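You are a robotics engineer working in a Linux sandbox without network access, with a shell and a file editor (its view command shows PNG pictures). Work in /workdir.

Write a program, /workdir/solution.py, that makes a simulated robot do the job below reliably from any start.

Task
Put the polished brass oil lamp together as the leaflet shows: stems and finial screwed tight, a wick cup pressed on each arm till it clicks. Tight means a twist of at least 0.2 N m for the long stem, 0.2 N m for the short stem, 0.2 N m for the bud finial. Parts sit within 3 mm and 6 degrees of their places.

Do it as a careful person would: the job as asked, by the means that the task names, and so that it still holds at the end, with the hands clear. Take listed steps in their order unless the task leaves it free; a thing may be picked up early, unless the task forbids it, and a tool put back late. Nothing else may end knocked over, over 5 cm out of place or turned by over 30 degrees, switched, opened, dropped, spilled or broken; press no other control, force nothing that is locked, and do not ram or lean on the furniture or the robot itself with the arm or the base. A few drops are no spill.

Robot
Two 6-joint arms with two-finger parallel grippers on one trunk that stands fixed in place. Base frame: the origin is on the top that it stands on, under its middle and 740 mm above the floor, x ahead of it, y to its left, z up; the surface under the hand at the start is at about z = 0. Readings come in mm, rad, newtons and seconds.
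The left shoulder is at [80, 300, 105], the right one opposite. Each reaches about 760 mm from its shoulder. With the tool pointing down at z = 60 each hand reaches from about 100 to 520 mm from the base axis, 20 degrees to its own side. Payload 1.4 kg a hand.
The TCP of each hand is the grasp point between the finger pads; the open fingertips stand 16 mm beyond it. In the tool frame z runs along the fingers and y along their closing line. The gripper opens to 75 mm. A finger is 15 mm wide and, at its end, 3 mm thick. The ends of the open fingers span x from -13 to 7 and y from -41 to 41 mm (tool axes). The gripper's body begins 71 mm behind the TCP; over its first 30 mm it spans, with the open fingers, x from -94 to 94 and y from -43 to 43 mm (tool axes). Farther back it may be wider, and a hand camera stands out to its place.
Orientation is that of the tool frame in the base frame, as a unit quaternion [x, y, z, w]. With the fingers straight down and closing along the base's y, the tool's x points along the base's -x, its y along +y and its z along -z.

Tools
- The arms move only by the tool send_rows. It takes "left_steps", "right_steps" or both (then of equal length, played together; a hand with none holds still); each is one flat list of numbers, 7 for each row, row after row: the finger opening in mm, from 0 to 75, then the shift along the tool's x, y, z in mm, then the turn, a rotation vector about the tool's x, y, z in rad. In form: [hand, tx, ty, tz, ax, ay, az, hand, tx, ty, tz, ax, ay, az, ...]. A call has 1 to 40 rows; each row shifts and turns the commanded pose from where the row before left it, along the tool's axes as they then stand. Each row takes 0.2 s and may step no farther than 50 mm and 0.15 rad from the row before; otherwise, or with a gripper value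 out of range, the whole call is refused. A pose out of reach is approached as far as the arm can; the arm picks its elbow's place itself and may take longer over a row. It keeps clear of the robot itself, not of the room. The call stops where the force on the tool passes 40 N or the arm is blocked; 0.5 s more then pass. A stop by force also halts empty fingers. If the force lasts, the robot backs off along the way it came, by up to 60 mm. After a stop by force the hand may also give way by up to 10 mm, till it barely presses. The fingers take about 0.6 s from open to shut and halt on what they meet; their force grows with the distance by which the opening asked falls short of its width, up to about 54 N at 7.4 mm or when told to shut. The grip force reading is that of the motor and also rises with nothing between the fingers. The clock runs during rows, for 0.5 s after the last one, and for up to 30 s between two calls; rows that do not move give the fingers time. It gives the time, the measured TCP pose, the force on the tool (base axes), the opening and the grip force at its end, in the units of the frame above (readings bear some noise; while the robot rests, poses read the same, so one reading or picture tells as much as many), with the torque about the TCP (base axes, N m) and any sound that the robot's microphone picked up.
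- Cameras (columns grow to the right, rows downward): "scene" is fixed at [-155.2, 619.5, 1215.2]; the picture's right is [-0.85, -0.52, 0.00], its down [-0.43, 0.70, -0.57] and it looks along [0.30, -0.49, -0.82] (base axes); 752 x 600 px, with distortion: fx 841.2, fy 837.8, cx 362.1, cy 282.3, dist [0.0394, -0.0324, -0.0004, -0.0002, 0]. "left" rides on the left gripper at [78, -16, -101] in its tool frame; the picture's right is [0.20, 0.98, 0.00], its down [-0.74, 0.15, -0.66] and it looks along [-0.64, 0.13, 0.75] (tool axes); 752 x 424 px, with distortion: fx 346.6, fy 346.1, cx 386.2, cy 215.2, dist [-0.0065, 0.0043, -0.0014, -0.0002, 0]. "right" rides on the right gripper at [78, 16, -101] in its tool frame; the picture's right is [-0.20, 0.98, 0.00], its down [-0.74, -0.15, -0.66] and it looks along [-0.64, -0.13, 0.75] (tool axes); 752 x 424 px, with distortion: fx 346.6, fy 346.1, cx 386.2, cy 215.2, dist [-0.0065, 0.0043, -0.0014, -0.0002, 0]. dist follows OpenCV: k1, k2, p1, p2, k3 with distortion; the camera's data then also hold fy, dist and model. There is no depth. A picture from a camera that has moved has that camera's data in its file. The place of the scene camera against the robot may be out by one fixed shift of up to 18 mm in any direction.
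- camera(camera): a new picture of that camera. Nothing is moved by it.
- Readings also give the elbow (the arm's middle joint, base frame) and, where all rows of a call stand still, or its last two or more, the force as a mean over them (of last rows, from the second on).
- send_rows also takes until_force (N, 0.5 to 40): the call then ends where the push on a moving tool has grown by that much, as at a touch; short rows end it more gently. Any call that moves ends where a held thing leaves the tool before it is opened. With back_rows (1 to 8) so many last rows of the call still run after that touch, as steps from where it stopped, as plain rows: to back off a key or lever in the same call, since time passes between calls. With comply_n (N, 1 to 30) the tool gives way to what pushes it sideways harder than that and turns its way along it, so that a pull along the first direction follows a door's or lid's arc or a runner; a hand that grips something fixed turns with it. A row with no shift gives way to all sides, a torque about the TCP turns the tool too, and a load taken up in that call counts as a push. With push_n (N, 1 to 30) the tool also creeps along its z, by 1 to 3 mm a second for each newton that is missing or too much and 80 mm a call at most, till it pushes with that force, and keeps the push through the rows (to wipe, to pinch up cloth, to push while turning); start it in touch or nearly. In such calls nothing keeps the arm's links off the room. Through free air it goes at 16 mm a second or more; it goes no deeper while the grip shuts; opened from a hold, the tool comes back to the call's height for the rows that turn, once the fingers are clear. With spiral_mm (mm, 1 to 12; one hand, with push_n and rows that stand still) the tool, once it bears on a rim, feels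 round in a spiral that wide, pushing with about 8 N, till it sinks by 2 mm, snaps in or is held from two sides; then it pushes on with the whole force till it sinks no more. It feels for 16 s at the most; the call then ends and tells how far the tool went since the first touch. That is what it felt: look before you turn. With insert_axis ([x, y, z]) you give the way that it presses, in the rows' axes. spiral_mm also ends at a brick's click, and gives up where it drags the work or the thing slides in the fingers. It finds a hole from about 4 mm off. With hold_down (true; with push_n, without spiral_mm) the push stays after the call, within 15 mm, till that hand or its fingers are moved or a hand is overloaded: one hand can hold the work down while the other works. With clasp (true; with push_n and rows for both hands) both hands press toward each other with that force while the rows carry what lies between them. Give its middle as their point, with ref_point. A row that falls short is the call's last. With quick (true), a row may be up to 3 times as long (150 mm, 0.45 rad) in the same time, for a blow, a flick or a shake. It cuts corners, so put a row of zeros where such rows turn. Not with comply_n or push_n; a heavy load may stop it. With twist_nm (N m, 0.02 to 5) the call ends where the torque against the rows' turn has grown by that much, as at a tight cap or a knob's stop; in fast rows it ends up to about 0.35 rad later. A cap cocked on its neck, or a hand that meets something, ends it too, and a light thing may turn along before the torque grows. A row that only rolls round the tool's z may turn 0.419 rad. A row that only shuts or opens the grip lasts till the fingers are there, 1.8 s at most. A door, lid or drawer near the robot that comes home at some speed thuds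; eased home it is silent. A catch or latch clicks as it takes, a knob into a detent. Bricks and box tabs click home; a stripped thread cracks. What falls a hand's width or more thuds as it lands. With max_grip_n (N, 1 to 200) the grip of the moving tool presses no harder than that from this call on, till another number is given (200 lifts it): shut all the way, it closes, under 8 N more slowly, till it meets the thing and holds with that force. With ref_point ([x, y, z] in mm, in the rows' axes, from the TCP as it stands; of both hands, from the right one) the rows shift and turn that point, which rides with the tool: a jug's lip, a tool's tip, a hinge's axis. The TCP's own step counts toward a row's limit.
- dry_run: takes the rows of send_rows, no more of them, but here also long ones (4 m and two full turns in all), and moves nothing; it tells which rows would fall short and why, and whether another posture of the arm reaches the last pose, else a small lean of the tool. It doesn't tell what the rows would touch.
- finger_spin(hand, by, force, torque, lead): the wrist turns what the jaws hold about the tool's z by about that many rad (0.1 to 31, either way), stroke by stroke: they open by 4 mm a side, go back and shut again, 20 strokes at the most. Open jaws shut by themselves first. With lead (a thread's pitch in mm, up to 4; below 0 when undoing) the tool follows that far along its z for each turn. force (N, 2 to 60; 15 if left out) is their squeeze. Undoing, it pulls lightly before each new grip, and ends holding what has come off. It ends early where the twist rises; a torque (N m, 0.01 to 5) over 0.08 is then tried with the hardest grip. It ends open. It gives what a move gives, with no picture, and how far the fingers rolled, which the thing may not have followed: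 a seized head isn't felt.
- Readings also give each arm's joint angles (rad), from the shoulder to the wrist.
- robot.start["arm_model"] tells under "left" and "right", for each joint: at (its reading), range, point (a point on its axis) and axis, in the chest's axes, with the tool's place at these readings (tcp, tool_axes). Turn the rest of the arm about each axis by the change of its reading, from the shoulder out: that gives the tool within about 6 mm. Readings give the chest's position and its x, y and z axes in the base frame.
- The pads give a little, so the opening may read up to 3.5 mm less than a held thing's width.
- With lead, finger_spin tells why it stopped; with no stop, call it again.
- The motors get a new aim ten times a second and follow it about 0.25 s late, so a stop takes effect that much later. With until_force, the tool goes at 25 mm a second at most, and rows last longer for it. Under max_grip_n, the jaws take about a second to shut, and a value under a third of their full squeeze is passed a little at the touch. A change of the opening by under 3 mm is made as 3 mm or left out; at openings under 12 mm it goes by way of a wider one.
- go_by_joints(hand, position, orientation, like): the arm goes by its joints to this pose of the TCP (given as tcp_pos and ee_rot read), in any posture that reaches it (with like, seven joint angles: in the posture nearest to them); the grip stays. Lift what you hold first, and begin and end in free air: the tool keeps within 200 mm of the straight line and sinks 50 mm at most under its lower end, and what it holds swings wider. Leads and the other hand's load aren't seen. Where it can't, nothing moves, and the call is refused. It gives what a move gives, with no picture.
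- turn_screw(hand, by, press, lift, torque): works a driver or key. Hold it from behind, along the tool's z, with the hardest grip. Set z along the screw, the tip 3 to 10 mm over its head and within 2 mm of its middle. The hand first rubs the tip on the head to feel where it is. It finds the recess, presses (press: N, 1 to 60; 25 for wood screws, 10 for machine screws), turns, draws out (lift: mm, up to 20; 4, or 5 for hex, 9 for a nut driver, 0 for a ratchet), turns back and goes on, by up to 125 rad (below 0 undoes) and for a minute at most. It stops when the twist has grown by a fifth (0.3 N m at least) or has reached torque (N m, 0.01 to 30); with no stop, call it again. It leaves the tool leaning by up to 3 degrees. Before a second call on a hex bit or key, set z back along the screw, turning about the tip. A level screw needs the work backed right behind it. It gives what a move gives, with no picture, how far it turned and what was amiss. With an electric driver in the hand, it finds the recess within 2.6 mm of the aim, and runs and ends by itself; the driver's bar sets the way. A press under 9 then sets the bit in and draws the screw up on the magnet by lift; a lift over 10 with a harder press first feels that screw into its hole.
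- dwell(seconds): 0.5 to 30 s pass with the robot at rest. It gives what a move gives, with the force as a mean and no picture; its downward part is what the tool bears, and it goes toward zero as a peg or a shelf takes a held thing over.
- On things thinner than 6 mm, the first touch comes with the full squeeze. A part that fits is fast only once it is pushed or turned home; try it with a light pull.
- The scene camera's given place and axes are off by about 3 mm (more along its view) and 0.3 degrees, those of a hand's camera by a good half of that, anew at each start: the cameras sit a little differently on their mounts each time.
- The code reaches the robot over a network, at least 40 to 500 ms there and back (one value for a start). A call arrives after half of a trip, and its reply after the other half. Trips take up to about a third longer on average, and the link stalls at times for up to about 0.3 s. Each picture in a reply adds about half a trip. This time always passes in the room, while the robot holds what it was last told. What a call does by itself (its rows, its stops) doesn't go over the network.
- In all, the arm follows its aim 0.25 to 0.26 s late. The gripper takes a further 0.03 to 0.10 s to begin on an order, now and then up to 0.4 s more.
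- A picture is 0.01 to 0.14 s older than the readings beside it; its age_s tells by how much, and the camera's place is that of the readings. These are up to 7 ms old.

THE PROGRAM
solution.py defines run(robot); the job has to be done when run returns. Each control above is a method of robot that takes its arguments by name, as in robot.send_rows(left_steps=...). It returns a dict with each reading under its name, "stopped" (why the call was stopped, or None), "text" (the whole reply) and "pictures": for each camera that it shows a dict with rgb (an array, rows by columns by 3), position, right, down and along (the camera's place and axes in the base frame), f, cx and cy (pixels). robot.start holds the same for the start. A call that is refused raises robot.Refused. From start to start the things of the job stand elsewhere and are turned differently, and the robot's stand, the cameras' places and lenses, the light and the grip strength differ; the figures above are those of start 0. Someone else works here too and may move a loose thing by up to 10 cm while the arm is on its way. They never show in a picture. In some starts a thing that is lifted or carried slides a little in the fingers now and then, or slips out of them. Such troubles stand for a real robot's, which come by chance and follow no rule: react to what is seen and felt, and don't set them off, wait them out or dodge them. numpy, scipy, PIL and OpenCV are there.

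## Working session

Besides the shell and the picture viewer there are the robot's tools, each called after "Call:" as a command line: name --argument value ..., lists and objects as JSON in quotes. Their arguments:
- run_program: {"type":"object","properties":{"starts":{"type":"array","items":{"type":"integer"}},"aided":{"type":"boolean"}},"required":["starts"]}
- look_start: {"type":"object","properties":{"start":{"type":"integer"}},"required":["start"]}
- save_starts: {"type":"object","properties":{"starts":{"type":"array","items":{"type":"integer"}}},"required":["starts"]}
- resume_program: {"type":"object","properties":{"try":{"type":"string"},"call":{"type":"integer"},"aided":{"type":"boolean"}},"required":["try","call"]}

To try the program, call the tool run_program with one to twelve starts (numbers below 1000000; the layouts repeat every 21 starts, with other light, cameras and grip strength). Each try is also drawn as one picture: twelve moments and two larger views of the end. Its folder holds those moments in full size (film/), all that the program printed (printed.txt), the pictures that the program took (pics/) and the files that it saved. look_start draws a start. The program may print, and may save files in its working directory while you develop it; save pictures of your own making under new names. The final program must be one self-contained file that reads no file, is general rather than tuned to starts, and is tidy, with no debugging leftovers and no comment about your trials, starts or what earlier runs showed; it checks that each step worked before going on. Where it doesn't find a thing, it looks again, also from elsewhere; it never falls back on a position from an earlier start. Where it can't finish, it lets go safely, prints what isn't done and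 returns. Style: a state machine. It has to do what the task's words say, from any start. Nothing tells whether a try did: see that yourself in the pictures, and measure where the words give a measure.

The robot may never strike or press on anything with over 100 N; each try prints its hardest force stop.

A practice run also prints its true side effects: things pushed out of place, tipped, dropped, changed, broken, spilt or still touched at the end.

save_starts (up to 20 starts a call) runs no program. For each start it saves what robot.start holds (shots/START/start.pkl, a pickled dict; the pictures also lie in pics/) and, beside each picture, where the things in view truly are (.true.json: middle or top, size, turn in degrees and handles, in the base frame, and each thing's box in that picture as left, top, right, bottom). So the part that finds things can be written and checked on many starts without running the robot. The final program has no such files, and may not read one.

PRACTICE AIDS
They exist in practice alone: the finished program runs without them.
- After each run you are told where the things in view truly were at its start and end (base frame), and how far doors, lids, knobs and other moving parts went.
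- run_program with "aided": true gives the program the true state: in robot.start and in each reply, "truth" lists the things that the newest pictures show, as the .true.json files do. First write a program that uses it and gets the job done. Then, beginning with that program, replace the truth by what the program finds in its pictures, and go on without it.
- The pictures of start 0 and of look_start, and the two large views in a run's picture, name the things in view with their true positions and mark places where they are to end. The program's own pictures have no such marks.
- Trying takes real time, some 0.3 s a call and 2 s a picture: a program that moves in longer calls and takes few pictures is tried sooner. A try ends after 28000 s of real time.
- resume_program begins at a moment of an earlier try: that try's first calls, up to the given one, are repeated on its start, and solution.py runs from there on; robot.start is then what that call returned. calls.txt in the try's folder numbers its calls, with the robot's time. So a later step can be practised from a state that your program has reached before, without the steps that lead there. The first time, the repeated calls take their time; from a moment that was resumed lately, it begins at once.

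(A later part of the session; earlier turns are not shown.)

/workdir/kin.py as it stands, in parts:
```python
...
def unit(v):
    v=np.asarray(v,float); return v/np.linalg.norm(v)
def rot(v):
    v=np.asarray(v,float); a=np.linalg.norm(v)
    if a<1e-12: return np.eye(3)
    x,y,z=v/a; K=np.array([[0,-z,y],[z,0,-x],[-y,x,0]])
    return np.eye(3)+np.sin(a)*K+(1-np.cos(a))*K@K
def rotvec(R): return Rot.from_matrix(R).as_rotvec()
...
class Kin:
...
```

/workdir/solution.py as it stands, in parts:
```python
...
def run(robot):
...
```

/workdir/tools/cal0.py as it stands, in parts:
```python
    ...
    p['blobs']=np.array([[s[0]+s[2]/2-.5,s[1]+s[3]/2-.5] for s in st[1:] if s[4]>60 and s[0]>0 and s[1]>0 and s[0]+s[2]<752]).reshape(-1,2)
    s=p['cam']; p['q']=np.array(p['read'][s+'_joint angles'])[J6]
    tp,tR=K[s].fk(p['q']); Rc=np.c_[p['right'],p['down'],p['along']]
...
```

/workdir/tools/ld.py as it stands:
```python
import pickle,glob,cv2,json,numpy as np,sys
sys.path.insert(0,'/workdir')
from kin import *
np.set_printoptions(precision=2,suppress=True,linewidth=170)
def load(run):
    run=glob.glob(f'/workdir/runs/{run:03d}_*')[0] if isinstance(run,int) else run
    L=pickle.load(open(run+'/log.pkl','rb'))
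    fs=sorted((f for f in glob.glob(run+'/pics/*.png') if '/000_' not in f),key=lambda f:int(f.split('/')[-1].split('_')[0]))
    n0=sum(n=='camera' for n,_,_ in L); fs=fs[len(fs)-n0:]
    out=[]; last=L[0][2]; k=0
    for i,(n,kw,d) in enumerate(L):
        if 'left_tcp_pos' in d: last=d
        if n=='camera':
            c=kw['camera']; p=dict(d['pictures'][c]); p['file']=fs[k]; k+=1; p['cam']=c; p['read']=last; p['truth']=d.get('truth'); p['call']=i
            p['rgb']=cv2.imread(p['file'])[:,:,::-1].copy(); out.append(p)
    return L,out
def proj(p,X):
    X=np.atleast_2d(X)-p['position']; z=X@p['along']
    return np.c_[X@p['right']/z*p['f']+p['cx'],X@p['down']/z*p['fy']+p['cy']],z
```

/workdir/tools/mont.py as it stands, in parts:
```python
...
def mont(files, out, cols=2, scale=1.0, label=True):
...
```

View /workdir/my/m1.jpg

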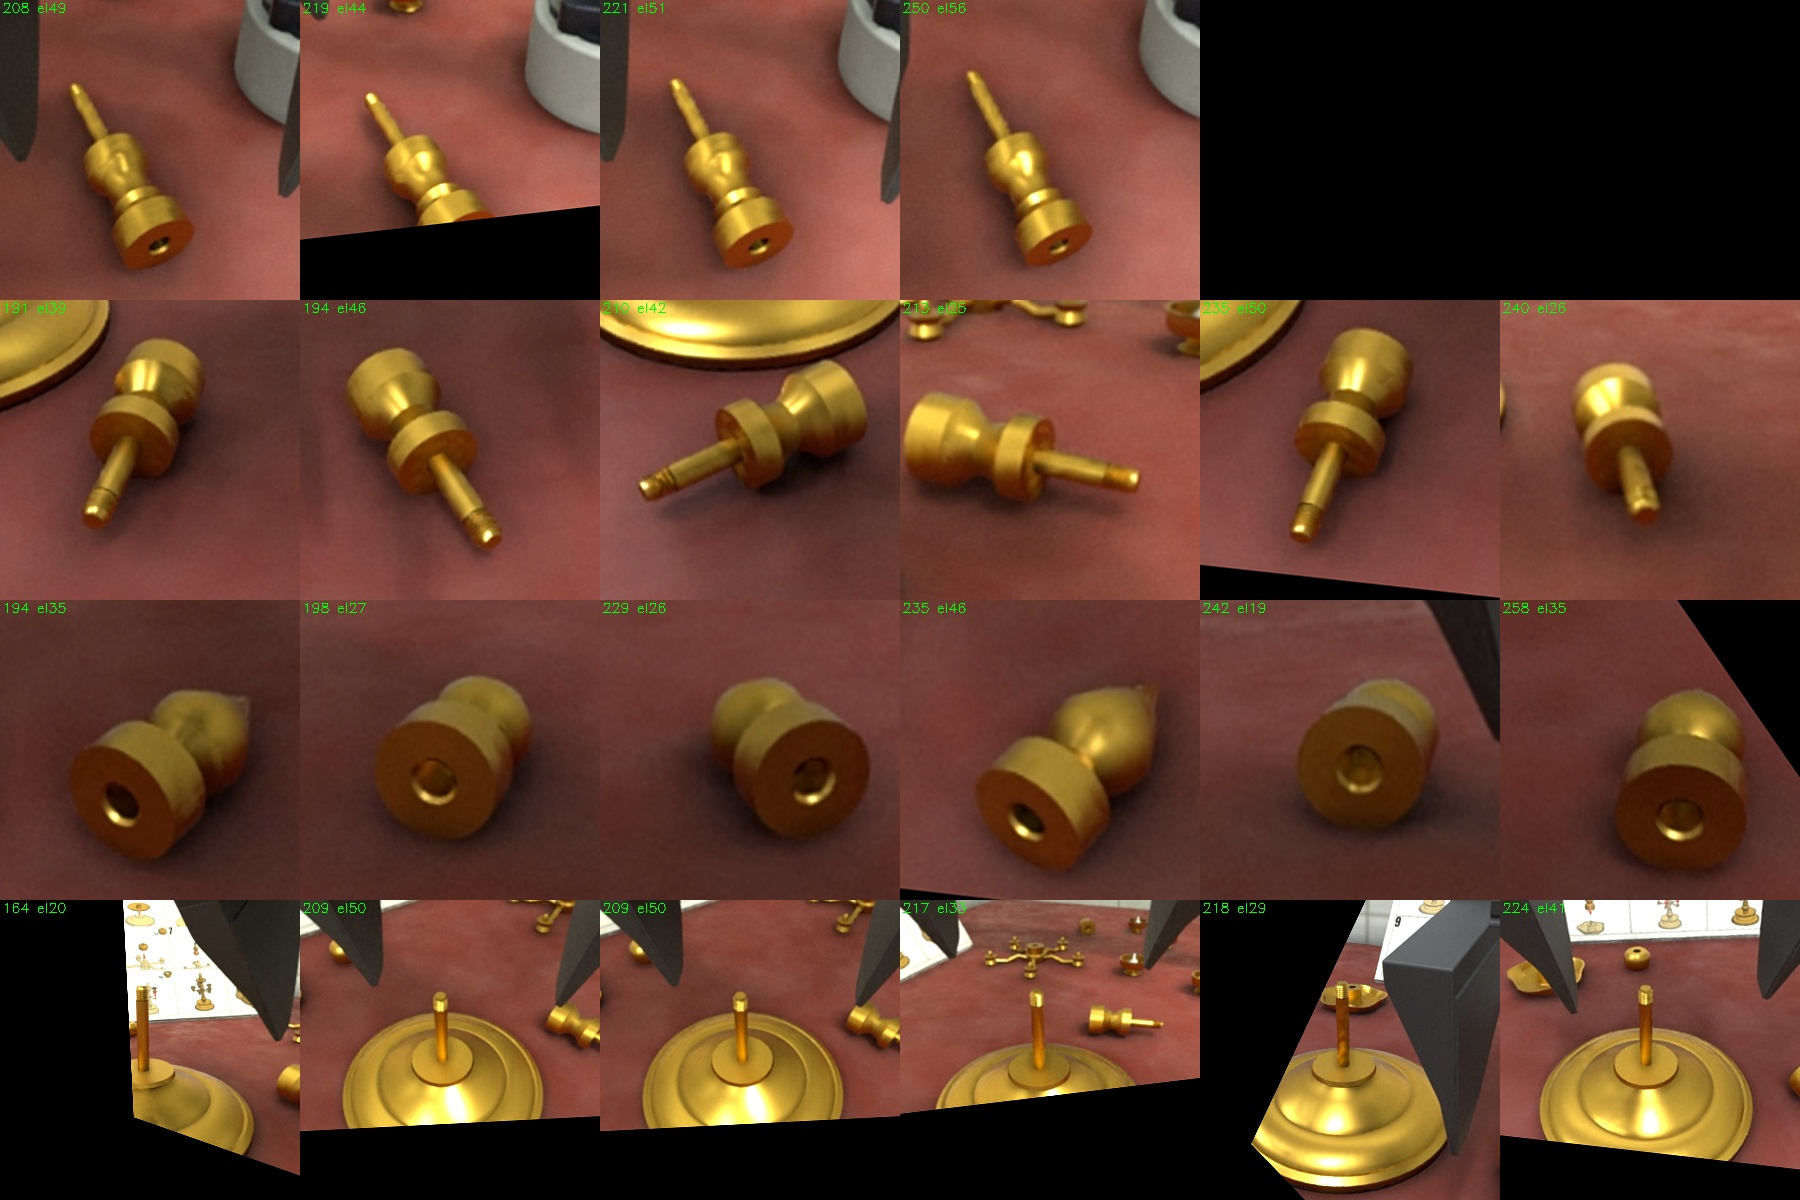

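```bash
cd /workdir && python3 - <<'EOF'
import sys; sys.path.insert(0,'tools')
from ld import *; from mont import mont
ims=[]
for s in range(8):
    d=pickle.load(open(f'shots/{s}/start.pkl','rb')); o=''
    for c in ('left','right'):
        p=d['pictures'][c]; k=Kin(d,c); R=k.R0; t=np.array(d[c+'_tcp_pos'])
        o+=f" {R.T@(p['position']-t)} {R.T@p['along']*100} {R.T@p['right']*100}"
    print(s,o)
for c in ('left','right'):
    S=np.array([cv2.imread(f'shots/{s}/pics/000_{c}.png') for s in range(40)]).astype(np.float32)
    fm=((S[...,2]<1.35*S[...,1])&(S.max(-1)<110))
    ims+=[np.clip(S.mean(0)*1.7,0,255).astype(np.uint8),cv2.applyColorMap((fm.mean(0)*255).astype(np.uint8),cv2.COLORMAP_TURBO)]
mont(ims,'my/m1.jpg',2,1)
EOF
```

```text
0  [ 78.73 -16.97 -99.34] [-64.18  13.29  75.52] [20.2  97.94 -0.07] [  76.89   15.87 -101.2 ] [-64.15 -13.36  75.53] [-20.4  97.9   0. ]
1  [ 77.78 -16.81 -99.91] [-64.28  13.15  75.46] [20.23 97.93  0.18] [  77.19   16.97 -101.36] [-64.25 -13.47  75.43] [-20.39  97.9    0.13]
2  [ 78.2  -16.08 -99.7 ] [-64.31  13.29  75.42] [20.3  97.93  0.05] [  76.56   16.04 -101.35] [-64.3  -13.36  75.41] [-20.27  97.92   0.05]
3  [ 76.97 -15.99 -99.75] [-64.13  13.31  75.56] [20.21 97.94 -0.1 ] [  78.4    16.55 -101.44] [-64.11 -13.32  75.58] [-20.35  97.91  -0.01]
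4  [ 76.59 -16.3  -99.92] [-64.23  13.39  75.46] [20.29 97.92 -0.09] [  78.04   16.9  -101.19] [-64.22 -13.29  75.49] [-20.29  97.92  -0.01]
5  [ 78.35 -16.39 -99.47] [-64.23  13.35  75.48] [20.27 97.93 -0.07] [  76.46   16.1  -101.31] [-64.26 -13.32  75.47] [-20.29  97.92   0.01]
6  [ 77.87 -16.88 -99.48] [-64.34  13.42  75.36] [20.4  97.9  -0.02] [  76.89   17.15 -101.56] [-64.39 -13.26  75.36] [-20.19  97.94  -0.02]
7  [  77.17  -15.86 -100.09] [-64.35  13.36  75.37] [20.33 97.91 -0.01] [  78.51   15.99 -101.16] [-64.34 -13.29  75.38] [-20.27  97.92  -0.04]
```

View /workdir/my/m1.jpg

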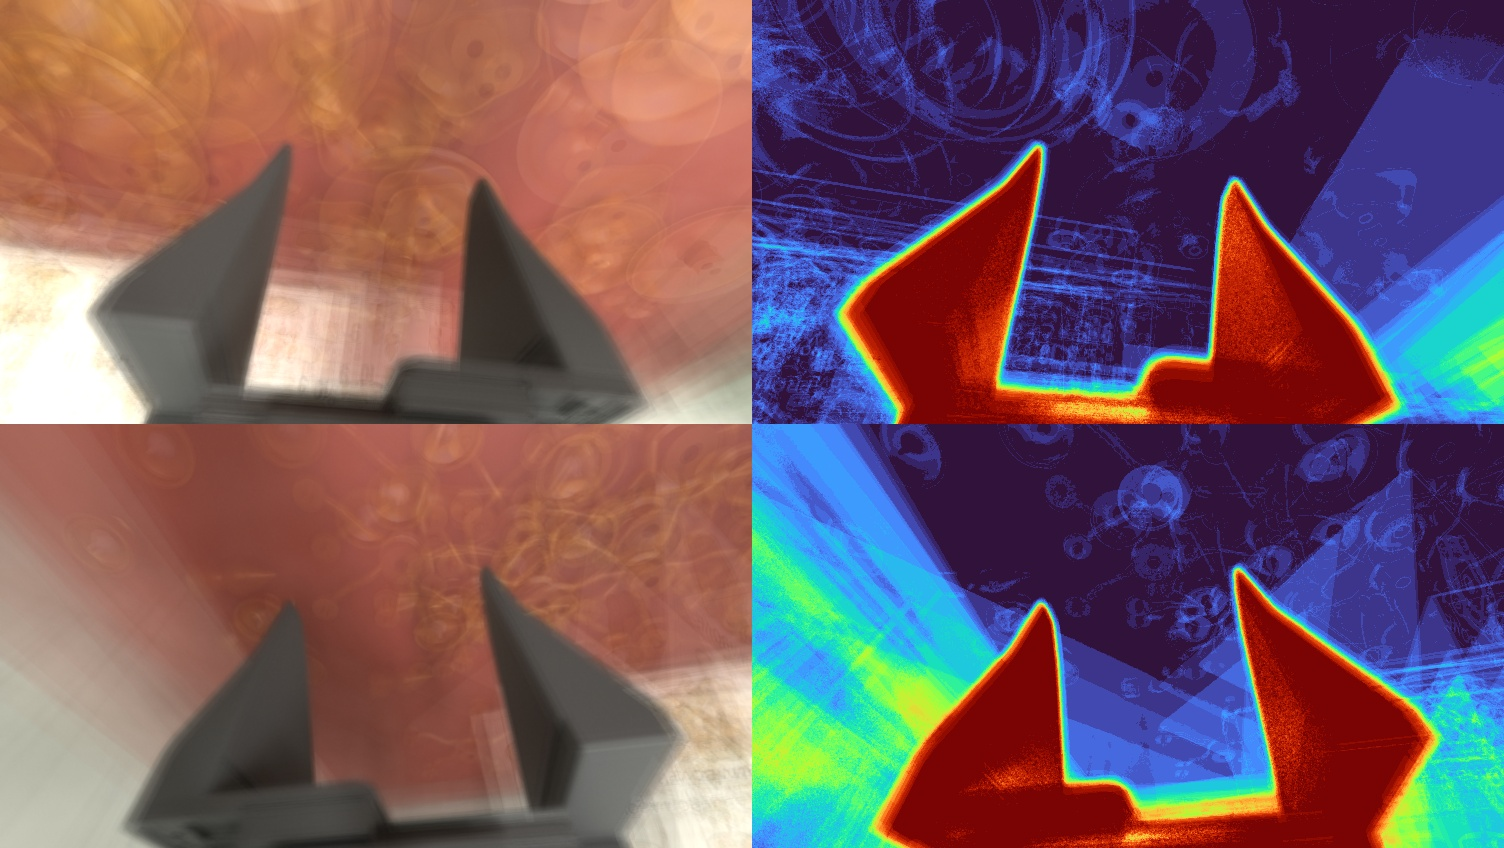

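```bash
cd /workdir && cat > vis.py <<'EOF'
import numpy as np, cv2
from kin import *
def circle(r,h,n=40,centre=(0,0)):
    a=np.arange(n)*2*np.pi/n
    return np.c_[centre[0]+r*np.cos(a),centre[1]+r*np.sin(a),np.full(n,h)]
def lathe(profile,n=40,centre=(0,0)):
    """convex pieces of a turned shape"""
    P=np.array(profile,float); pieces=[]; run=[P[0]]
    for i in range(1,len(P)):
        run.append(P[i])
        if i==len(P)-1 or (P[i]-P[i-1])[0]*(P[i+1]-P[i])[1]-(P[i]-P[i-1])[1]*(P[i+1]-P[i])[0]<-1e-9:
            pieces.append(np.vstack([circle(r,h,n,centre) for r,h in run])); run=[P[i]]
    return pieces
def rod(h0,h1): return [(4,h0),(4,h1-1.2),(2.8,h1)]
def spin(pts,a): return pts@rot([0,0,a]).T
def tube(path,r):
    a=np.arange(10)*np.pi/5; out=[]
    for (x0,z0),(x1,z1) in zip(path,path[1:]):
        n=unit([z0-z1,0,x1-x0]); ringp=r*(np.cos(a)[:,None]*n+np.sin(a)[:,None]*[0,1,0])
        out.append(np.vstack([ringp+[x0,0,z0],ringp+[x1,0,z1]]))
    return out
def star_bowl():
    out=[]
    a=np.linspace(-np.pi/5,np.pi/5,11); r=36+5.5*np.cos(2.5*a)**4
    for sl in (slice(0,3),slice(2,9),slice(8,11)):
        sec=np.vstack([np.c_[r*np.cos(a),r*np.sin(a),np.full(11,12)][sl],np.c_[32*np.cos(a),32*np.sin(a),np.full(11,5)][sl],np.c_[22*np.cos(a),22*np.sin(a),np.zeros(11)][sl],[[0,0,0],[0,0,12]]])
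        out+=[spin(sec,k*2*np.pi/5) for k in range(5)]
    return out
ARM=68
PROFILE={
 'foot':[(75,0),(75,3),(72,6),(68,8),(66,10),(58,15),(44,20),(43,21.5),(30,27),(20,32),(20.5,33),(20.5,35.5)]+rod(35.5,91),
 'dish':[(40,0),(50,2),(58,8),(58,9),(11,9),(11,20)],
 'large':[(13,0),(13,1),(11.5,3),(16,6),(19.6,11),(20.2,14),(19.6,17),(16,22),(11.5,25),(13,27),(13,28)],
 'small':[(11,0),(14.5,5),(14.7,10),(14.5,15),(11,20)],
 'cup':[(11,0),(11,1.5),(7,4.5),(9,7),(16,12),(17.5,18),(18.5,21)],
 'long':[(15,0),(15,12),(10,14),(12,18),(8,22),(8,27),(13,38),(12,43),(13,45),(13,48)]+rod(48,103),
 'short':[(14,0),(14,12),(8,23),(9,28),(13,31),(13,39)]+rod(39,69),
 'finial':[(14,0),(14,12),(7,14),(6,18),(11,23),(13,29),(11,37),(5,47),(0.5,54)],
 'star':[(11,0),(11,22)],
 'ring':[(11,0),(13,8),(11,12),(11,15),(12.5,15.5),(12.5,24)],
}
SEAT=[(8,0),(8,2),(6,5),(9.5,8),(9.5,10),(2.5,10),(2.5,16),(1.8,17)]
def build():
    S={k:lathe(v,64 if k in('foot','dish') else 32) for k,v in PROFILE.items()}
    S['star']+=star_bowl()
    arm=lathe(SEAT,20,(ARM,0))+tube([(10,8),(25,10),(46,3),(62,4)],2.7)
    S['ring']+=[spin(p,k*2*np.pi/5) for k in range(5) for p in arm]
    return S
SHAPE=build()
def sample(img,u):
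    return cv2.remap(img,u[...,0].astype(np.float32),u[...,1].astype(np.float32),cv2.INTER_LINEAR,borderMode=cv2.BORDER_REPLICATE)
class Pic:
    def __init__(s,p):
        s.f=np.array([p['f'],p['fy']]); s.c=np.array([p['cx'],p['cy']])
        K=np.array([[p['f'],0,p['cx']],[0,p['fy'],p['cy']],[0,0,1]]); h,w=p['rgb'].shape[:2]; s.size=np.array([w,h])
        mx,my=cv2.initUndistortRectifyMap(K,np.array(p['dist'],float),None,K,(w,h),cv2.CV_32FC1)
        s.rgb=cv2.remap(p['rgb'].astype(np.float32),mx,my,cv2.INTER_CUBIC,borderMode=cv2.BORDER_REPLICATE).clip(0,255)
        b=cv2.GaussianBlur(s.rgb,(0,0),0.7)
        s.gold=(b[...,1]-b[...,2])/(b[...,1]+b[...,2]+6)
        s.o=np.array(p['position']); s.R=Rot.from_matrix(np.c_[p['right'],p['down'],p['along']]).as_matrix()
    def pix(s,X): return X[...,:2]/X[...,2:]*s.f+s.c
    def outline(s,pieces,R,t,step=3):
        """R,t: body in camera frame. returns body points and outward normals"""
        hulls=[];pts=[];nrm=[]
        for P in pieces:
            X=P@R.T+t
            if X[:,2].min()<15: continue
            u=s.pix(X); i=cv2.convexHull(u.astype(np.float32),returnPoints=False)[:,0]; i=np.r_[i,i[0]]
            hulls.append(u[i]); d=np.diff(u[i],axis=0); l=np.hypot(*d.T)+1e-9; c=np.r_[0,np.cumsum(l)]
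            at=np.arange(step/2,c[-1],max(step,c[-1]/400)); k=np.searchsorted(c,at)-1; w=((at-c[k])/l[k])[:,None]
            pts.append(P[i[k]]*(1-w)+P[i[k+1]]*w); nrm.append(np.c_[d[k,1],-d[k,0]]/l[k,None])
        if not pts: return np.zeros((0,3)),np.zeros((0,2))
        pts=np.vstack(pts); nrm=np.vstack(nrm); u=s.pix(pts@R.T+t)
        m=np.zeros(s.size[::-1],np.uint8)
        for h in hulls: cv2.fillConvexPoly(m,np.round(h*16).astype(np.int32),255,8,4)
        ok=(u>3).all(1)&(u<s.size-4).all(1)
        if len(u): ok&=sample(m,(u+2.2*nrm)[None])[0]<100
        return pts[ok],nrm[ok]
    def edges(s,u,n,reach):
        """offset along n to the nearest brass->not brass edge; nan if none"""
        k=np.arange(-reach-2,reach+2.01,0.5); g=sample(s.gold,u[:,None]+k[:,None]*n[:,None])>0.3
        cross=g[:,:-8]&g[:,3:-5]&~g[:,4:-4]&~g[:,8:]
        kk=k[4:-4]-0.25; cost=np.where(cross,np.abs(kk),1e3); j=cost.argmin(1); ok=cost.min(1)<1e3; d=kk[j]
        w=np.linspace(-2,2,9)
        for it in range(2):
            c=sample(s.rgb,u[:,None]+(d[:,None]+w)[...,None]*n[:,None])
            a=c[:,0]-c[:,-1]; f=np.einsum('nkc,nc->nk',c-c[:,-1:],a)/((a*a).sum(1)[:,None]+1e-3)
            d=d+np.clip((f.clip(0,1).sum(1)-4.5)*0.5*1.3,-1,1)
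        out=sample(s.rgb,(u+(d+3)[:,None]*n)[None])[0]
        return np.where(ok,d,np.nan),out
EOF
cat > tools/cal1.py <<'EOF'
import sys; sys.path.insert(0,'tools')
from ld import *; from mont import mont
from vis import *
NAME={'lamp foot':'foot','wide drip dish':'dish','large bead':'large','small bead':'small','five-armed ring':'ring','small star dish':'star','long stem':'long','short stem':'short','bud finial':'finial','wick cup':'cup'}
def truthpose(t):
    k=NAME[t['name']]; R=rot([0,0,np.radians(t['yaw'])])
    if t['tilt']>45: R=rot([0,0,np.radians(t['dir'])])@rot([0,np.radians(t['tilt']),0])
    return k,R,np.array(t['centre'])-R[:,2]*t['size'][2]/2
if __name__=='__main__':
    L,P=load(6); PO=pickle.load(open('my/poses6.pkl','rb'))
    T=[t for t in L[0][2]['truth'] if t['name']!='leaflet']
    for t in T: t['dir']=t['yaw']
    B=[truthpose(t) for t in T]
    ims=[]
    for p in [P[i] for i in (0,16,20,40,48,68)]:
        q=Pic(p)
        if p['file'] in PO: q.o,q.R=PO[p['file']]
        im=q.rgb[:,:,::-1].astype(np.uint8).copy()
        for k,R,t in B:
            Rc,tc=q.R.T@R,q.R.T@(t-q.o)
            X,n=q.outline(SHAPE[k],Rc,tc,2)
            for u in q.pix(X@Rc.T+tc): im[int(u[1]+.5),int(u[0]+.5)]=(0,255,0)
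        ims.append(im[:480])
    mont(ims,'my/m1.png',2,1)
EOF
python3 tools/cal1.py
```

```text
(no output)
```

View /workdir/my/m1.png

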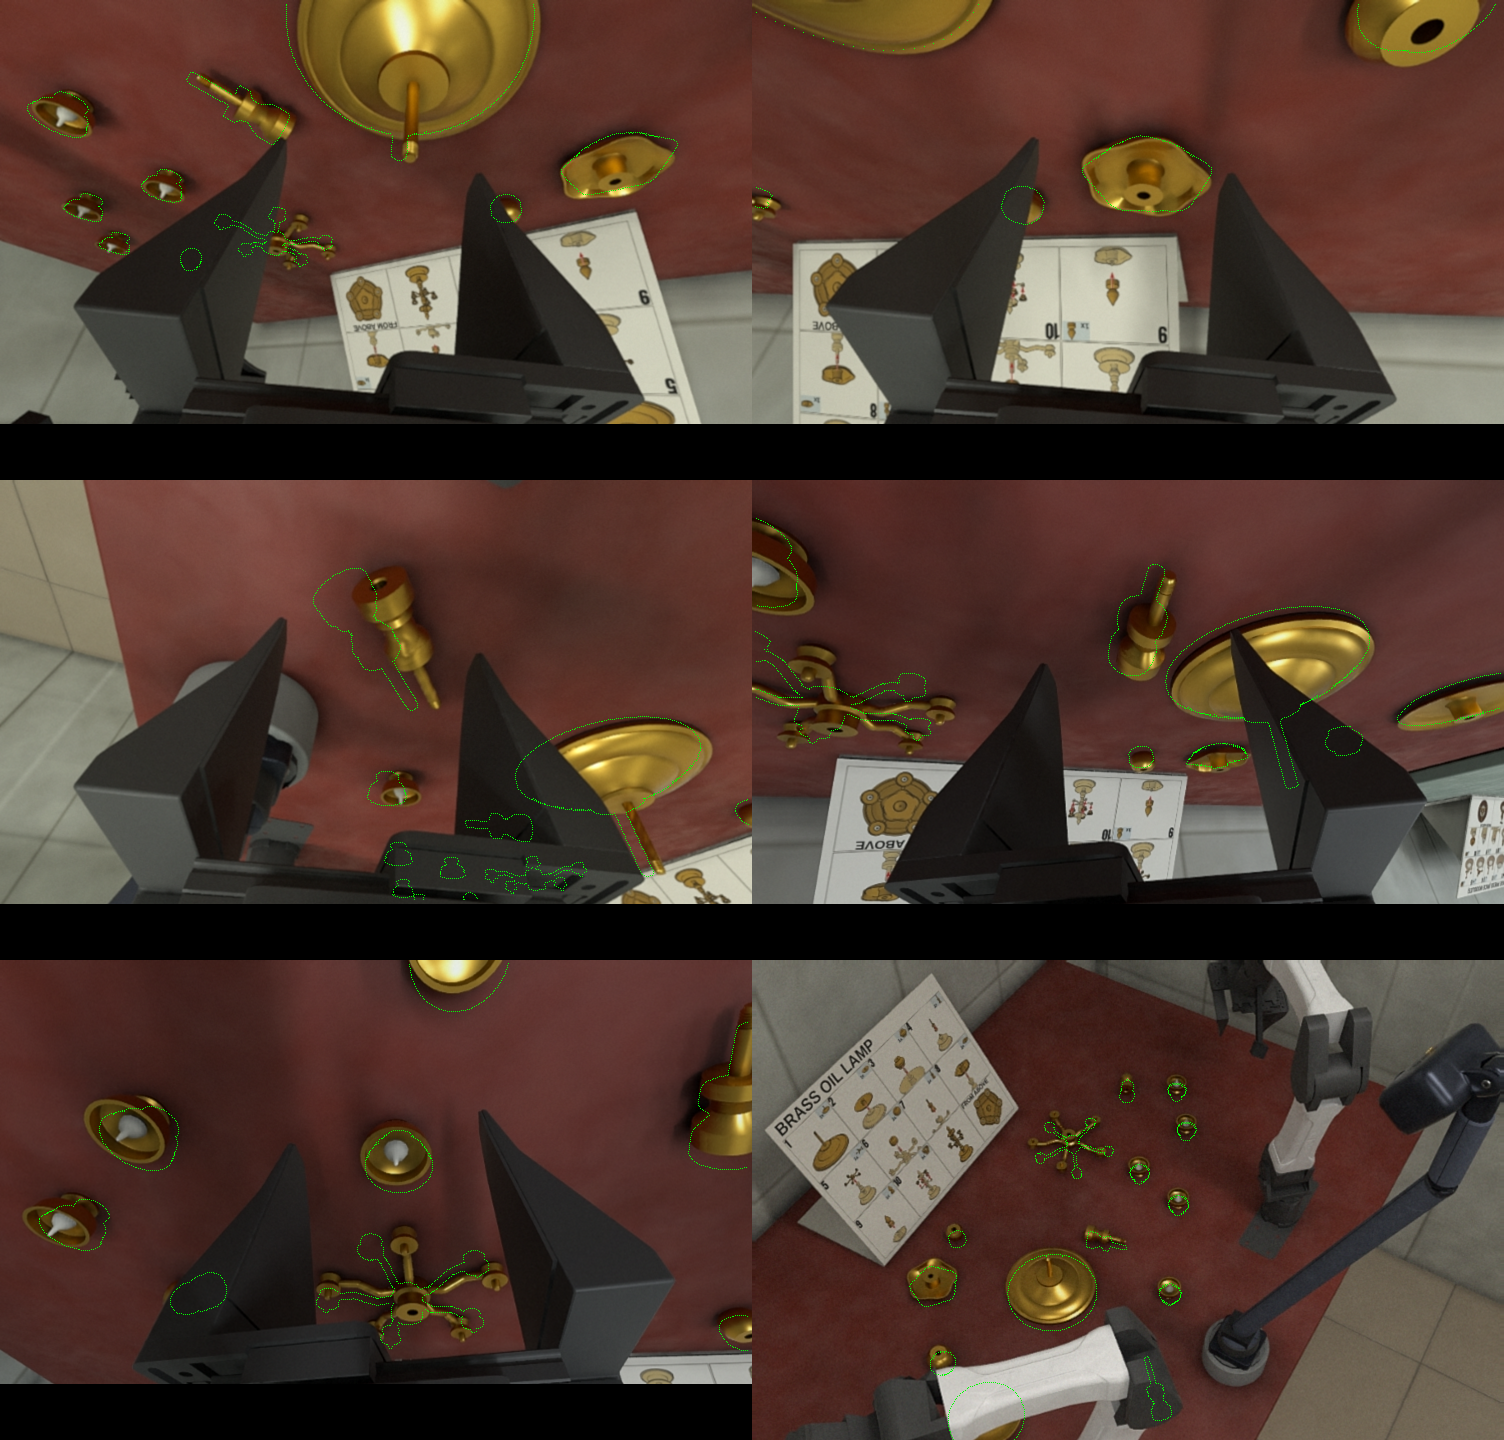

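```bash
cd /workdir && cat > tools/cal2.py <<'EOF'
import sys; sys.path.insert(0,'tools')
from cal1 import *
def fingers(P,c):
    S=np.array([p['rgb'] for p in P if p['cam']==c][::2]).astype(np.float32)
    fm=((S[...,0]<1.5*S[...,1]+5)&(S.max(-1)<100)).mean(0)>0.85
    return cv2.dilate(cv2.morphologyEx(fm.astype(np.uint8),cv2.MORPH_CLOSE,np.ones((9,9))),np.ones((9,9)))
def skew(X):
    Z=np.zeros(len(X)); return np.stack([np.c_[Z,-X[:,2],X[:,1]],np.c_[X[:,2],Z,-X[:,0]],np.c_[-X[:,1],X[:,0],Z]],1)
def meas(q,B,reach):
    out=[]
    for j,(k,R,t) in enumerate(B):
        Rc,tc=q.R.T@R,q.R.T@(t-q.o)
        if tc[2]<20 or np.linalg.norm(tc)>520: continue
        X,n=q.outline(SHAPE[k],Rc,tc,3)
        if len(X)<5: continue
        Xc=X@Rc.T+tc; u=q.pix(Xc); d,_=q.edges(u,n,reach)
        vis=sample(q.fm,u[None])[0]==0
        ok=np.isfinite(d)&vis; ok&=sample(q.fm,(u+np.nan_to_num(d)[:,None]*n)[None])[0]==0
        g=np.c_[n*q.f/Xc[:,2:],-(n*q.f*Xc[:,:2]).sum(1)/Xc[:,2]**2]@q.R.T   # d(px along n)/d(world point)
        out.append((j,(X@R.T+t)[ok],g[ok],d[ok],vis.sum(),X[ok]))
    return out
def fitcam(q,B,reaches,prior=(10,0.05)):
    for reach in reaches:
        M=meas(q,B,reach)
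        if not M: return 0,None
        W,g,d=[np.concatenate([m[i] for m in M]) for i in (1,2,3)]
        J=-np.c_[g,np.cross(W-q.o,g)]; x=np.zeros(6)
        for it in range(4):
            w=1/(1+((d-J@x)/max(.5,reach/(3+2*it)))**2)
            H=J.T@(J*w[:,None])+np.diag([1/prior[0]**2]*3+[1/prior[1]**2]*3)*reach**2*(4 if reach>5 else .05)
            x=np.linalg.solve(H,J.T@(w*d))
        q.o=q.o+x[:3]; q.R=rot(x[3:])@q.R
    return (np.abs(d-J@x)<1.2).sum()/max(1,sum(m[4] for m in M)),np.linalg.inv(H)*4
def solve(run,PO={}):
    L,P=load(run)
    T=[t for t in L[0][2]['truth'] if t['name']!='leaflet']
    for t in T:
        t['dir']=t['yaw']
        if 'ring' in t['name'] or 'star' in t['name']: t['yaw']+=18
    B=[list(truthpose(t)) for t in T]; B0=[b[2].copy() for b in B]
    P=[p for p in P if p['cam']!='scene']; FM={c:fingers(P,c) for c in set(p['cam'] for p in P)}
    Q=[]; rng=np.random.default_rng(0)
    for p in P:
        q=Pic(p); q.fm=FM[p['cam']]; q.p=p; q.o0,q.R0=q.o,q.R; best=(-1,)
        prev=[r for r in Q if r.p['cam']==p['cam'] and r.score>0.6]
        inits=[PO.get(p['file'],(q.o,q.R))]+[(q.o0+q.R0@r.R0.T@(r.o-r.o0),q.R0@r.R0.T@r.R) for r in prev[-2:]]
        for k in range(14):
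            q.o,q.R=inits[k] if k<len(inits) else (inits[0][0]+rng.normal(0,4,3),rot(rng.normal(0,.03,3))@inits[0][1])
            sc,C=fitcam(q,B,(25,18,12,8,5,3,3))
            if sc>best[0]: best=(sc,q.o,q.R,C)
            if best[0]>0.65: break
        q.score,q.o,q.R,q.C=best; Q.append(q)
    for it in range(6):
        H=np.zeros((len(B),3,3)); b=np.zeros((len(B),3))
        for q in Q:
            if q.score<0.5: continue
            for j,W,g,d,_,_ in meas(q,B,4):
                J=np.c_[g[:,:2],np.cross(W-B[j][2],g)[:,2]]; w=1/(1+d*d)/10
                H[j]+=J.T@(J*w[:,None]); b[j]+=J.T@(w*d)
        for j in range(len(B)):
            pw=1 if B[j][0] in('ring','star','long','short','finial') else 10
            x=np.linalg.solve(H[j]+np.diag([pw,pw,100]),b[j]+pw*np.r_[(B0[j]-B[j][2])[:2],0]*(pw>1))
            B[j][2]=B[j][2]+[x[0],x[1],0]; B[j][1]=rot([0,0,x[2]])@B[j][1]
        for q in Q: q.score,q.C=fitcam(q,B,(4,3))
    for b,b0 in zip(B,B0): print(b[0],b[2]-b0,end='; ')
    print()
    pickle.dump((B,[dict(file=q.p['file'],cam=q.p['cam'],read=q.p['read'],call=q.p['call'],o=q.o,R=q.R,o0=q.o0,R0=q.R0,C=q.C,score=q.score) for q in Q]),open(f'my/true{run}.pkl','wb'))
    return Q
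def table(run):
    B,Q=pickle.load(open(f'my/true{run}.pkl','rb'))
    for q in Q:
        if q['C'] is None: continue
        s=q['cam']; tp=np.array(q['read'][s+'_tcp_pos']); tR=Rot.from_quat(q['read'][s+'_ee_rot']).as_matrix()
        D=q['R']@q['R0'].T; tt=q['o']+D@(tp-q['o0']); j=np.array(q['read'][s+'_joint angles'])[J6]
        A=rot([0,0,j[0]*(-1 if s=='left' else 1)])
        print(s[0],f"{q['score']:.2f} sd{np.sqrt(np.trace(q['C'][:3,:3])):4.1f}",j,'dp',(A.T@(tt-tp)).round(1),'dr',np.degrees(A.T@rotvec(D)).round(1))
if __name__=='__main__':
    run=int(sys.argv[1]); solve(run,pickle.load(open('my/poses6.pkl','rb'))); table(run)
EOF
time python3 tools/cal2.py 6
```

```text
foot [ 0.02 -0.06  0.  ]; dish [0.05 0.01 0.  ]; large [-0.16 -0.12  0.  ]; ring [0.09 0.19 0.  ]; small [ 0.03 -0.05  0.  ]; star [-0.22 -0.26  0.  ]; long [0.12 0.09 0.  ]; short [0.39 0.46 0.  ]; finial [-0.27  0.01  0.  ]; cup [ 0.03 -0.03  0.  ]; cup [ 0.17 -0.18  0.  ]; cup [-0.18 -0.    0.  ]; cup [-0.04  0.05  0.  ]; cup [-0.  0.  0.]; 
l 0.49 sd 1.7 [0.8  0.17 1.58 1.13 1.57 0.02] dp [ 4.4 -6.7  2.3] dr [-0.4 -3.9  1.8]
l 0.50 sd 1.6 [0.8  0.17 1.58 1.13 1.57 0.02] dp [ 4.4 -6.7  2.5] dr [-0.5 -3.9  1.8]
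l 0.56 sd 1.4 [ 0.58 -0.2   2.03  0.78  1.18 -0.58] dp [ 0.3 -6.4 11.8] dr [ 0.  -3.4  1.2]
l 0.50 sd 1.8 [ 0.71 -0.23  2.03  0.81  1.41 -0.27] dp [ 2.8 -6.6  9.3] dr [-0.2 -3.8  1.6]
l 0.74 sd 0.8 [0.13 0.02 2.04 1.26 1.56 0.04] dp [ 3.2 -0.4 -2.9] dr [ 0.3 -4.6  1.9]
l 0.75 sd 1.7 [0.12 0.   1.83 1.49 1.56 0.04] dp [ 3.3  1.7 -2.8] dr [-0.5 -4.6  2. ]
l 0.86 sd 1.7 [ 0.14 -0.21  2.24  1.04  1.64  0.8 ] dp [0.6 2.1 2.5] dr [-0.5 -5.   2. ]
l 0.70 sd 0.9 [-0.07 -0.32  2.31  1.06  1.39 -1.09] dp [2.6 1.1 3.7] dr [-0.7 -3.9  2. ]
l 0.76 sd 1.7 [0.2  0.21 1.73 1.22 1.57 0.04] dp [ 1.7 -1.3  1.2] dr [ 0.6 -4.5  2.1]
l 0.76 sd 2.7 [0.2  0.21 1.57 1.39 1.57 0.04] dp [ 2.  -0.7  0.2] dr [ 0.4 -4.4  2. ]
l 0.72 sd 1.5 [0.21 0.07 1.82 1.19 1.57 0.01] dp [1.2 0.6 2.8] dr [-0.5 -4.5  2.2]
l 0.65 sd 1.4 [ 0.53 -0.22  2.28  0.65  2.1   0.84] dp [-0.6 -5.3 10. ] dr [-0.6 -5.   2.1]
l 0.23 sd 4.0 [0.54 0.75 0.75 1.38 1.58 0.03] dp [-4.1 -1.6 -3.9] dr [-1.4 -8.2  0.8]
l 0.21 sd 5.3 [0.54 0.76 0.72 1.4  1.58 0.03] dp [-6.  -3.2 -2.1] dr [-1.  -8.1  1.3]
l 0.30 sd 2.7 [0.55 0.33 1.7  0.61 1.58 0.03] dp [ 0.2  5.1 -0.3] dr [ 0.6 -7.4 -4.3]
l 0.22 sd 3.2 [0.55 0.55 1.1  1.17 1.58 0.03] dp [-1.9  2.6 -3.9] dr [-2.  -7.6 -0.1]
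l 0.44 sd 1.5 [0.39 0.38 1.58 0.93 1.58 0.04] dp [ 1.2 -1.7  5.4] dr [-0.8 -4.3  1. ]
l 0.27 sd 9.4 [0.39 0.38 1.33 1.18 1.58 0.03] dp [13.4 -4.6 14.2] dr [0.5 0.5 1.6]
l 0.45 sd 1.5 [0.39 0.11 1.96 0.56 1.59 0.04] dp [-0.   0.5 10.4] dr [-1.4 -4.7  1.7]
l 0.36 sd 4.1 [0.39 0.14 1.96 0.47 1.59 0.03] dp [ 3.6  0.2 11.1] dr [-0.8 -3.3 -0.1]
l 0.66 sd 2.4 [ 1.5  -0.38  2.29  1.18  1.58  0.07] dp [ 14.1 -13.5   0.5] dr [ 0.7 -3.3  2.2]
l 0.63 sd 1.6 [ 1.5  -0.39  2.09  1.4   1.58  0.07] dp [ 13.8 -14.2  -0.9] dr [ 0.8 -3.7  2.2]
l 0.58 sd 2.5 [ 1.5  -0.76  2.34  1.11  1.59  0.06] dp [ 12.3 -17.    6. ] dr [ 0.3 -3.5  2.1]
l 0.62 sd 2.7 [ 1.51 -0.36  2.23  1.27  1.58  0.07] dp [ 13.7 -13.2   0.1] dr [ 0.8 -3.3  2.1]
l 0.45 sd 1.1 [1.06 0.02 2.1  0.34 1.59 0.02] dp [  3.6 -11.3  10.2] dr [ 0.1 -3.3  1.4]
l 0.48 sd 1.3 [ 1.06 -0.02  1.91  0.58  1.59  0.02] dp [  3.2 -12.6   9. ] dr [ 0.4 -3.7  1.3]
l 0.43 sd 2.0 [ 0.98  0.01  1.86  0.68  1.43 -0.21] dp [  3.9 -11.8  10.9] dr [-0.4 -2.5  2.1]
l 0.41 sd 0.5 [1.32 0.49 1.42 1.06 2.09 1.25] dp [  7.2 -11.    0.6] dr [ 1.  -3.8  1.6]
r 0.40 sd 1.5 [ 0.95 -0.1   1.94  0.76  1.59  0.04] dp [-12.1  -4.2 -10.6] dr [-0.1  2.  -1.7]
r 0.41 sd 1.4 [ 0.95 -0.1   1.94  0.76  1.59  0.04] dp [-11.9  -4.2 -10.8] dr [-0.1  2.  -1.7]
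r 0.40 sd 1.0 [1.09 0.37 1.34 1.2  1.93 0.97] dp [-9.  -2.  -8.3] dr [-1.1  1.7 -2.3]
r 0.54 sd 1.6 [ 0.83  0.15  1.64  0.95  1.37 -0.43] dp [-13.8  -6.7 -10.3] dr [ 0.6  1.9 -2. ]
r 0.31 sd 1.0 [ 0.18 -0.16  2.26  0.46  1.6   0.04] dp [-6.9 -0.6 -7.5] dr [ 2.2 -1.1 -2.1]
r 0.22 sd 9.9 [ 0.17 -0.2   2.04  0.73  1.6   0.04] dp [ -9.3   0.  -10.3] dr [ 1.1  0.1 -1.6]
r 0.17 sd 9.9 [ 0.13  0.5   1.42  1.12  1.56 -0.1 ] dp [-7.8  3.5  1.7] dr [-0.1  5.3 -1. ]
r 0.19 sd 1.3 [0.38 0.13 1.98 0.56 2.1  0.79] dp [-4.5 -2.7 -9.6] dr [ 0.2  0.9 -1.3]
r 0.55 sd 6.5 [0.65 0.78 1.   0.94 1.58 0.01] dp [-11.3   5.2  -7.2] dr [-1.9  1.5 -8.6]
r 0.46 sd 5.9 [0.65 0.91 0.48 1.32 1.58 0.01] dp [-12.2  -5.4  -9.4] dr [ 1.5  1.  -3.2]
r 0.57 sd 3.5 [0.67 0.38 1.7  0.39 1.59 0.02] dp [-15.    9.9  -9.1] dr [-0.7  1.1 -7.5]
r 0.61 sd 3.1 [0.67 0.51 1.44 0.7  1.59 0.03] dp [-7.  -4.3 -9.5] dr [ 1.5  1.6 -3.2]
r 0.35 sd 0.8 [ 0.76 -0.16  2.19  0.69  1.58  0.02] dp [-10.9  -3.   -6.6] dr [-1.   1.5 -2.7]
r 0.29 sd 1.0 [ 0.76 -0.18  1.97  0.94  1.58  0.02] dp [-11.7  -2.7  -7.2] dr [-0.   1.8 -2.4]
r 0.45 sd 0.5 [0.83 0.06 1.95 0.96 1.75 0.81] dp [-8.  -3.5 -4.9] dr [-0.9  1.3 -2.4]
r 0.48 sd 1.2 [ 0.66 -0.01  2.02  0.95  1.39 -0.81] dp [-12.8  -8.2  -1.4] dr [-0.1  1.9 -2.6]
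r 0.40 sd 2.2 [-0.3   0.14  1.91  0.6   1.58  0.01] dp [-5.4  0.1 -5.1] dr [5.1 1.9 0.8]
r 0.65 sd 6.9 [-0.3   0.12  1.7   0.84  1.58  0.01] dp [-10.7   3.3  -6.9] dr [ 2.1 -0.5 -1.4]
r 0.56 sd 4.7 [-0.2  -0.02  2.14  0.38  1.8   0.3 ] dp [-4.3  2.5 -7. ] dr [ 2.7  1.5 -0.5]
r 0.59 sd 3.4 [0.02 0.34 1.64 1.   2.11 1.27] dp [-1.8  3.5 -2.8] dr [ 0.7  0.4 -1.1]
r 0.33 sd 0.6 [0.21 0.09 1.97 1.11 1.58 0.03] dp [-4.3 -0.3  0.7] dr [-0.1  1.5 -2.7]
r 0.42 sd 1.0 [0.21 0.05 1.74 1.38 1.58 0.02] dp [-5.1  0.2 -0.2] dr [-0.3  1.3 -2.7]
r 0.42 sd 0.7 [ 0.66 -0.71  2.54  0.88  1.94  0.67] dp [-5.2 -1.8 -7.7] dr [ 0.   0.5 -1.9]
r 0.43 sd 0.6 [ 0.02 -0.39  2.34  0.89  1.35 -0.64] dp [-6.4 -2.3 -4.5] dr [ 1.2  1.8 -2.6]
r 0.59 sd 2.4 [ 1.3  -0.22  2.12  1.17  1.57  0.06] dp [-16.7  -8.1  -4.3] dr [-0.2  1.5 -1.6]
r 0.47 sd 1.9 [ 1.3  -0.22  1.98  1.32  1.57  0.06] dp [-15.6  -5.9  -3.9] dr [-0.5  1.8 -2.3]
r 0.63 sd 2.5 [ 1.29 -0.06  2.03  1.19  1.57  0.05] dp [-15.5  -7.3  -3.9] dr [-0.8  1.4 -1.8]
r 0.58 sd 1.6 [ 1.27 -0.13  2.16  0.98  1.58  0.03] dp [-16.5  -7.4  -4.9] dr [-0.6  1.7 -1.7]
r 0.43 sd 1.0 [ 0.45 -0.39  2.35  1.04  1.58  0.02] dp [-6.6 -2.5 -2.4] dr [-0.1  2.  -2.4]
r 0.49 sd 1.0 [ 0.45 -0.39  2.09  1.31  1.57  0.02] dp [-8.7 -2.4 -3.4] dr [ 0.1  1.1 -2.5]
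r 0.22 sd 1.5 [ 0.21 -0.42  2.35  1.18  1.33 -1.44] dp [-7.4 -5.7 -7.2] dr [ 1.9  0.  -2.6]
r 0.41 sd 1.4 [ 0.61 -0.84  2.45  1.08  1.72  0.28] dp [-7.1 -1.5 -7.7] dr [ 0.4  1.  -2.3]
r 0.63 sd 1.1 [-0.48 -0.26  2.35  0.43  1.59  0.03] dp [-4.3  6.7 -9.1] dr [ 1.4  1.1 -2. ]
r 0.60 sd 7.5 [-0.47 -0.3   2.12  0.71  1.59  0.04] dp [ -4.4   2.2 -12.5] dr [ 3.3  1.  -1.1]
r 0.65 sd 1.9 [-0.03 -0.16  2.27  0.67  2.18  0.99] dp [-0.4  1.9 -6.8] dr [ 1.   0.3 -1. ]
r 0.39 sd 1.2 [-0.7   0.03  2.01  0.9   1.29 -0.95] dp [-6.1  3.5 -6.2] dr [ 2.5  3.2 -1.8]
r 0.36 sd 1.2 [-0.34 -0.08  2.12  0.97  1.57  0.02] dp [-5.5  6.5 -1.7] dr [ 0.3  1.5 -3.1]
r 0.28 sd 2.2 [-0.34 -0.1   1.88  1.24  1.57  0.02] dp [-6.8  7.6 -1.8] dr [ 0.2  1.4 -2.8]
r 0.37 sd 1.4 [-0.25 -0.25  2.26  0.94  1.65  0.44] dp [-3.5  6.3 -3.8] dr [ 0.4  1.1 -3. ]
r 0.47 sd 5.4 [-0.36  0.04  1.98  1.18  1.52  0.72] dp [ 0.4  2.7 -6.8] dr [-0.6  0.8 -1.8]
real	0m55.870s
user	0m55.823s
sys	0m0.478s
```

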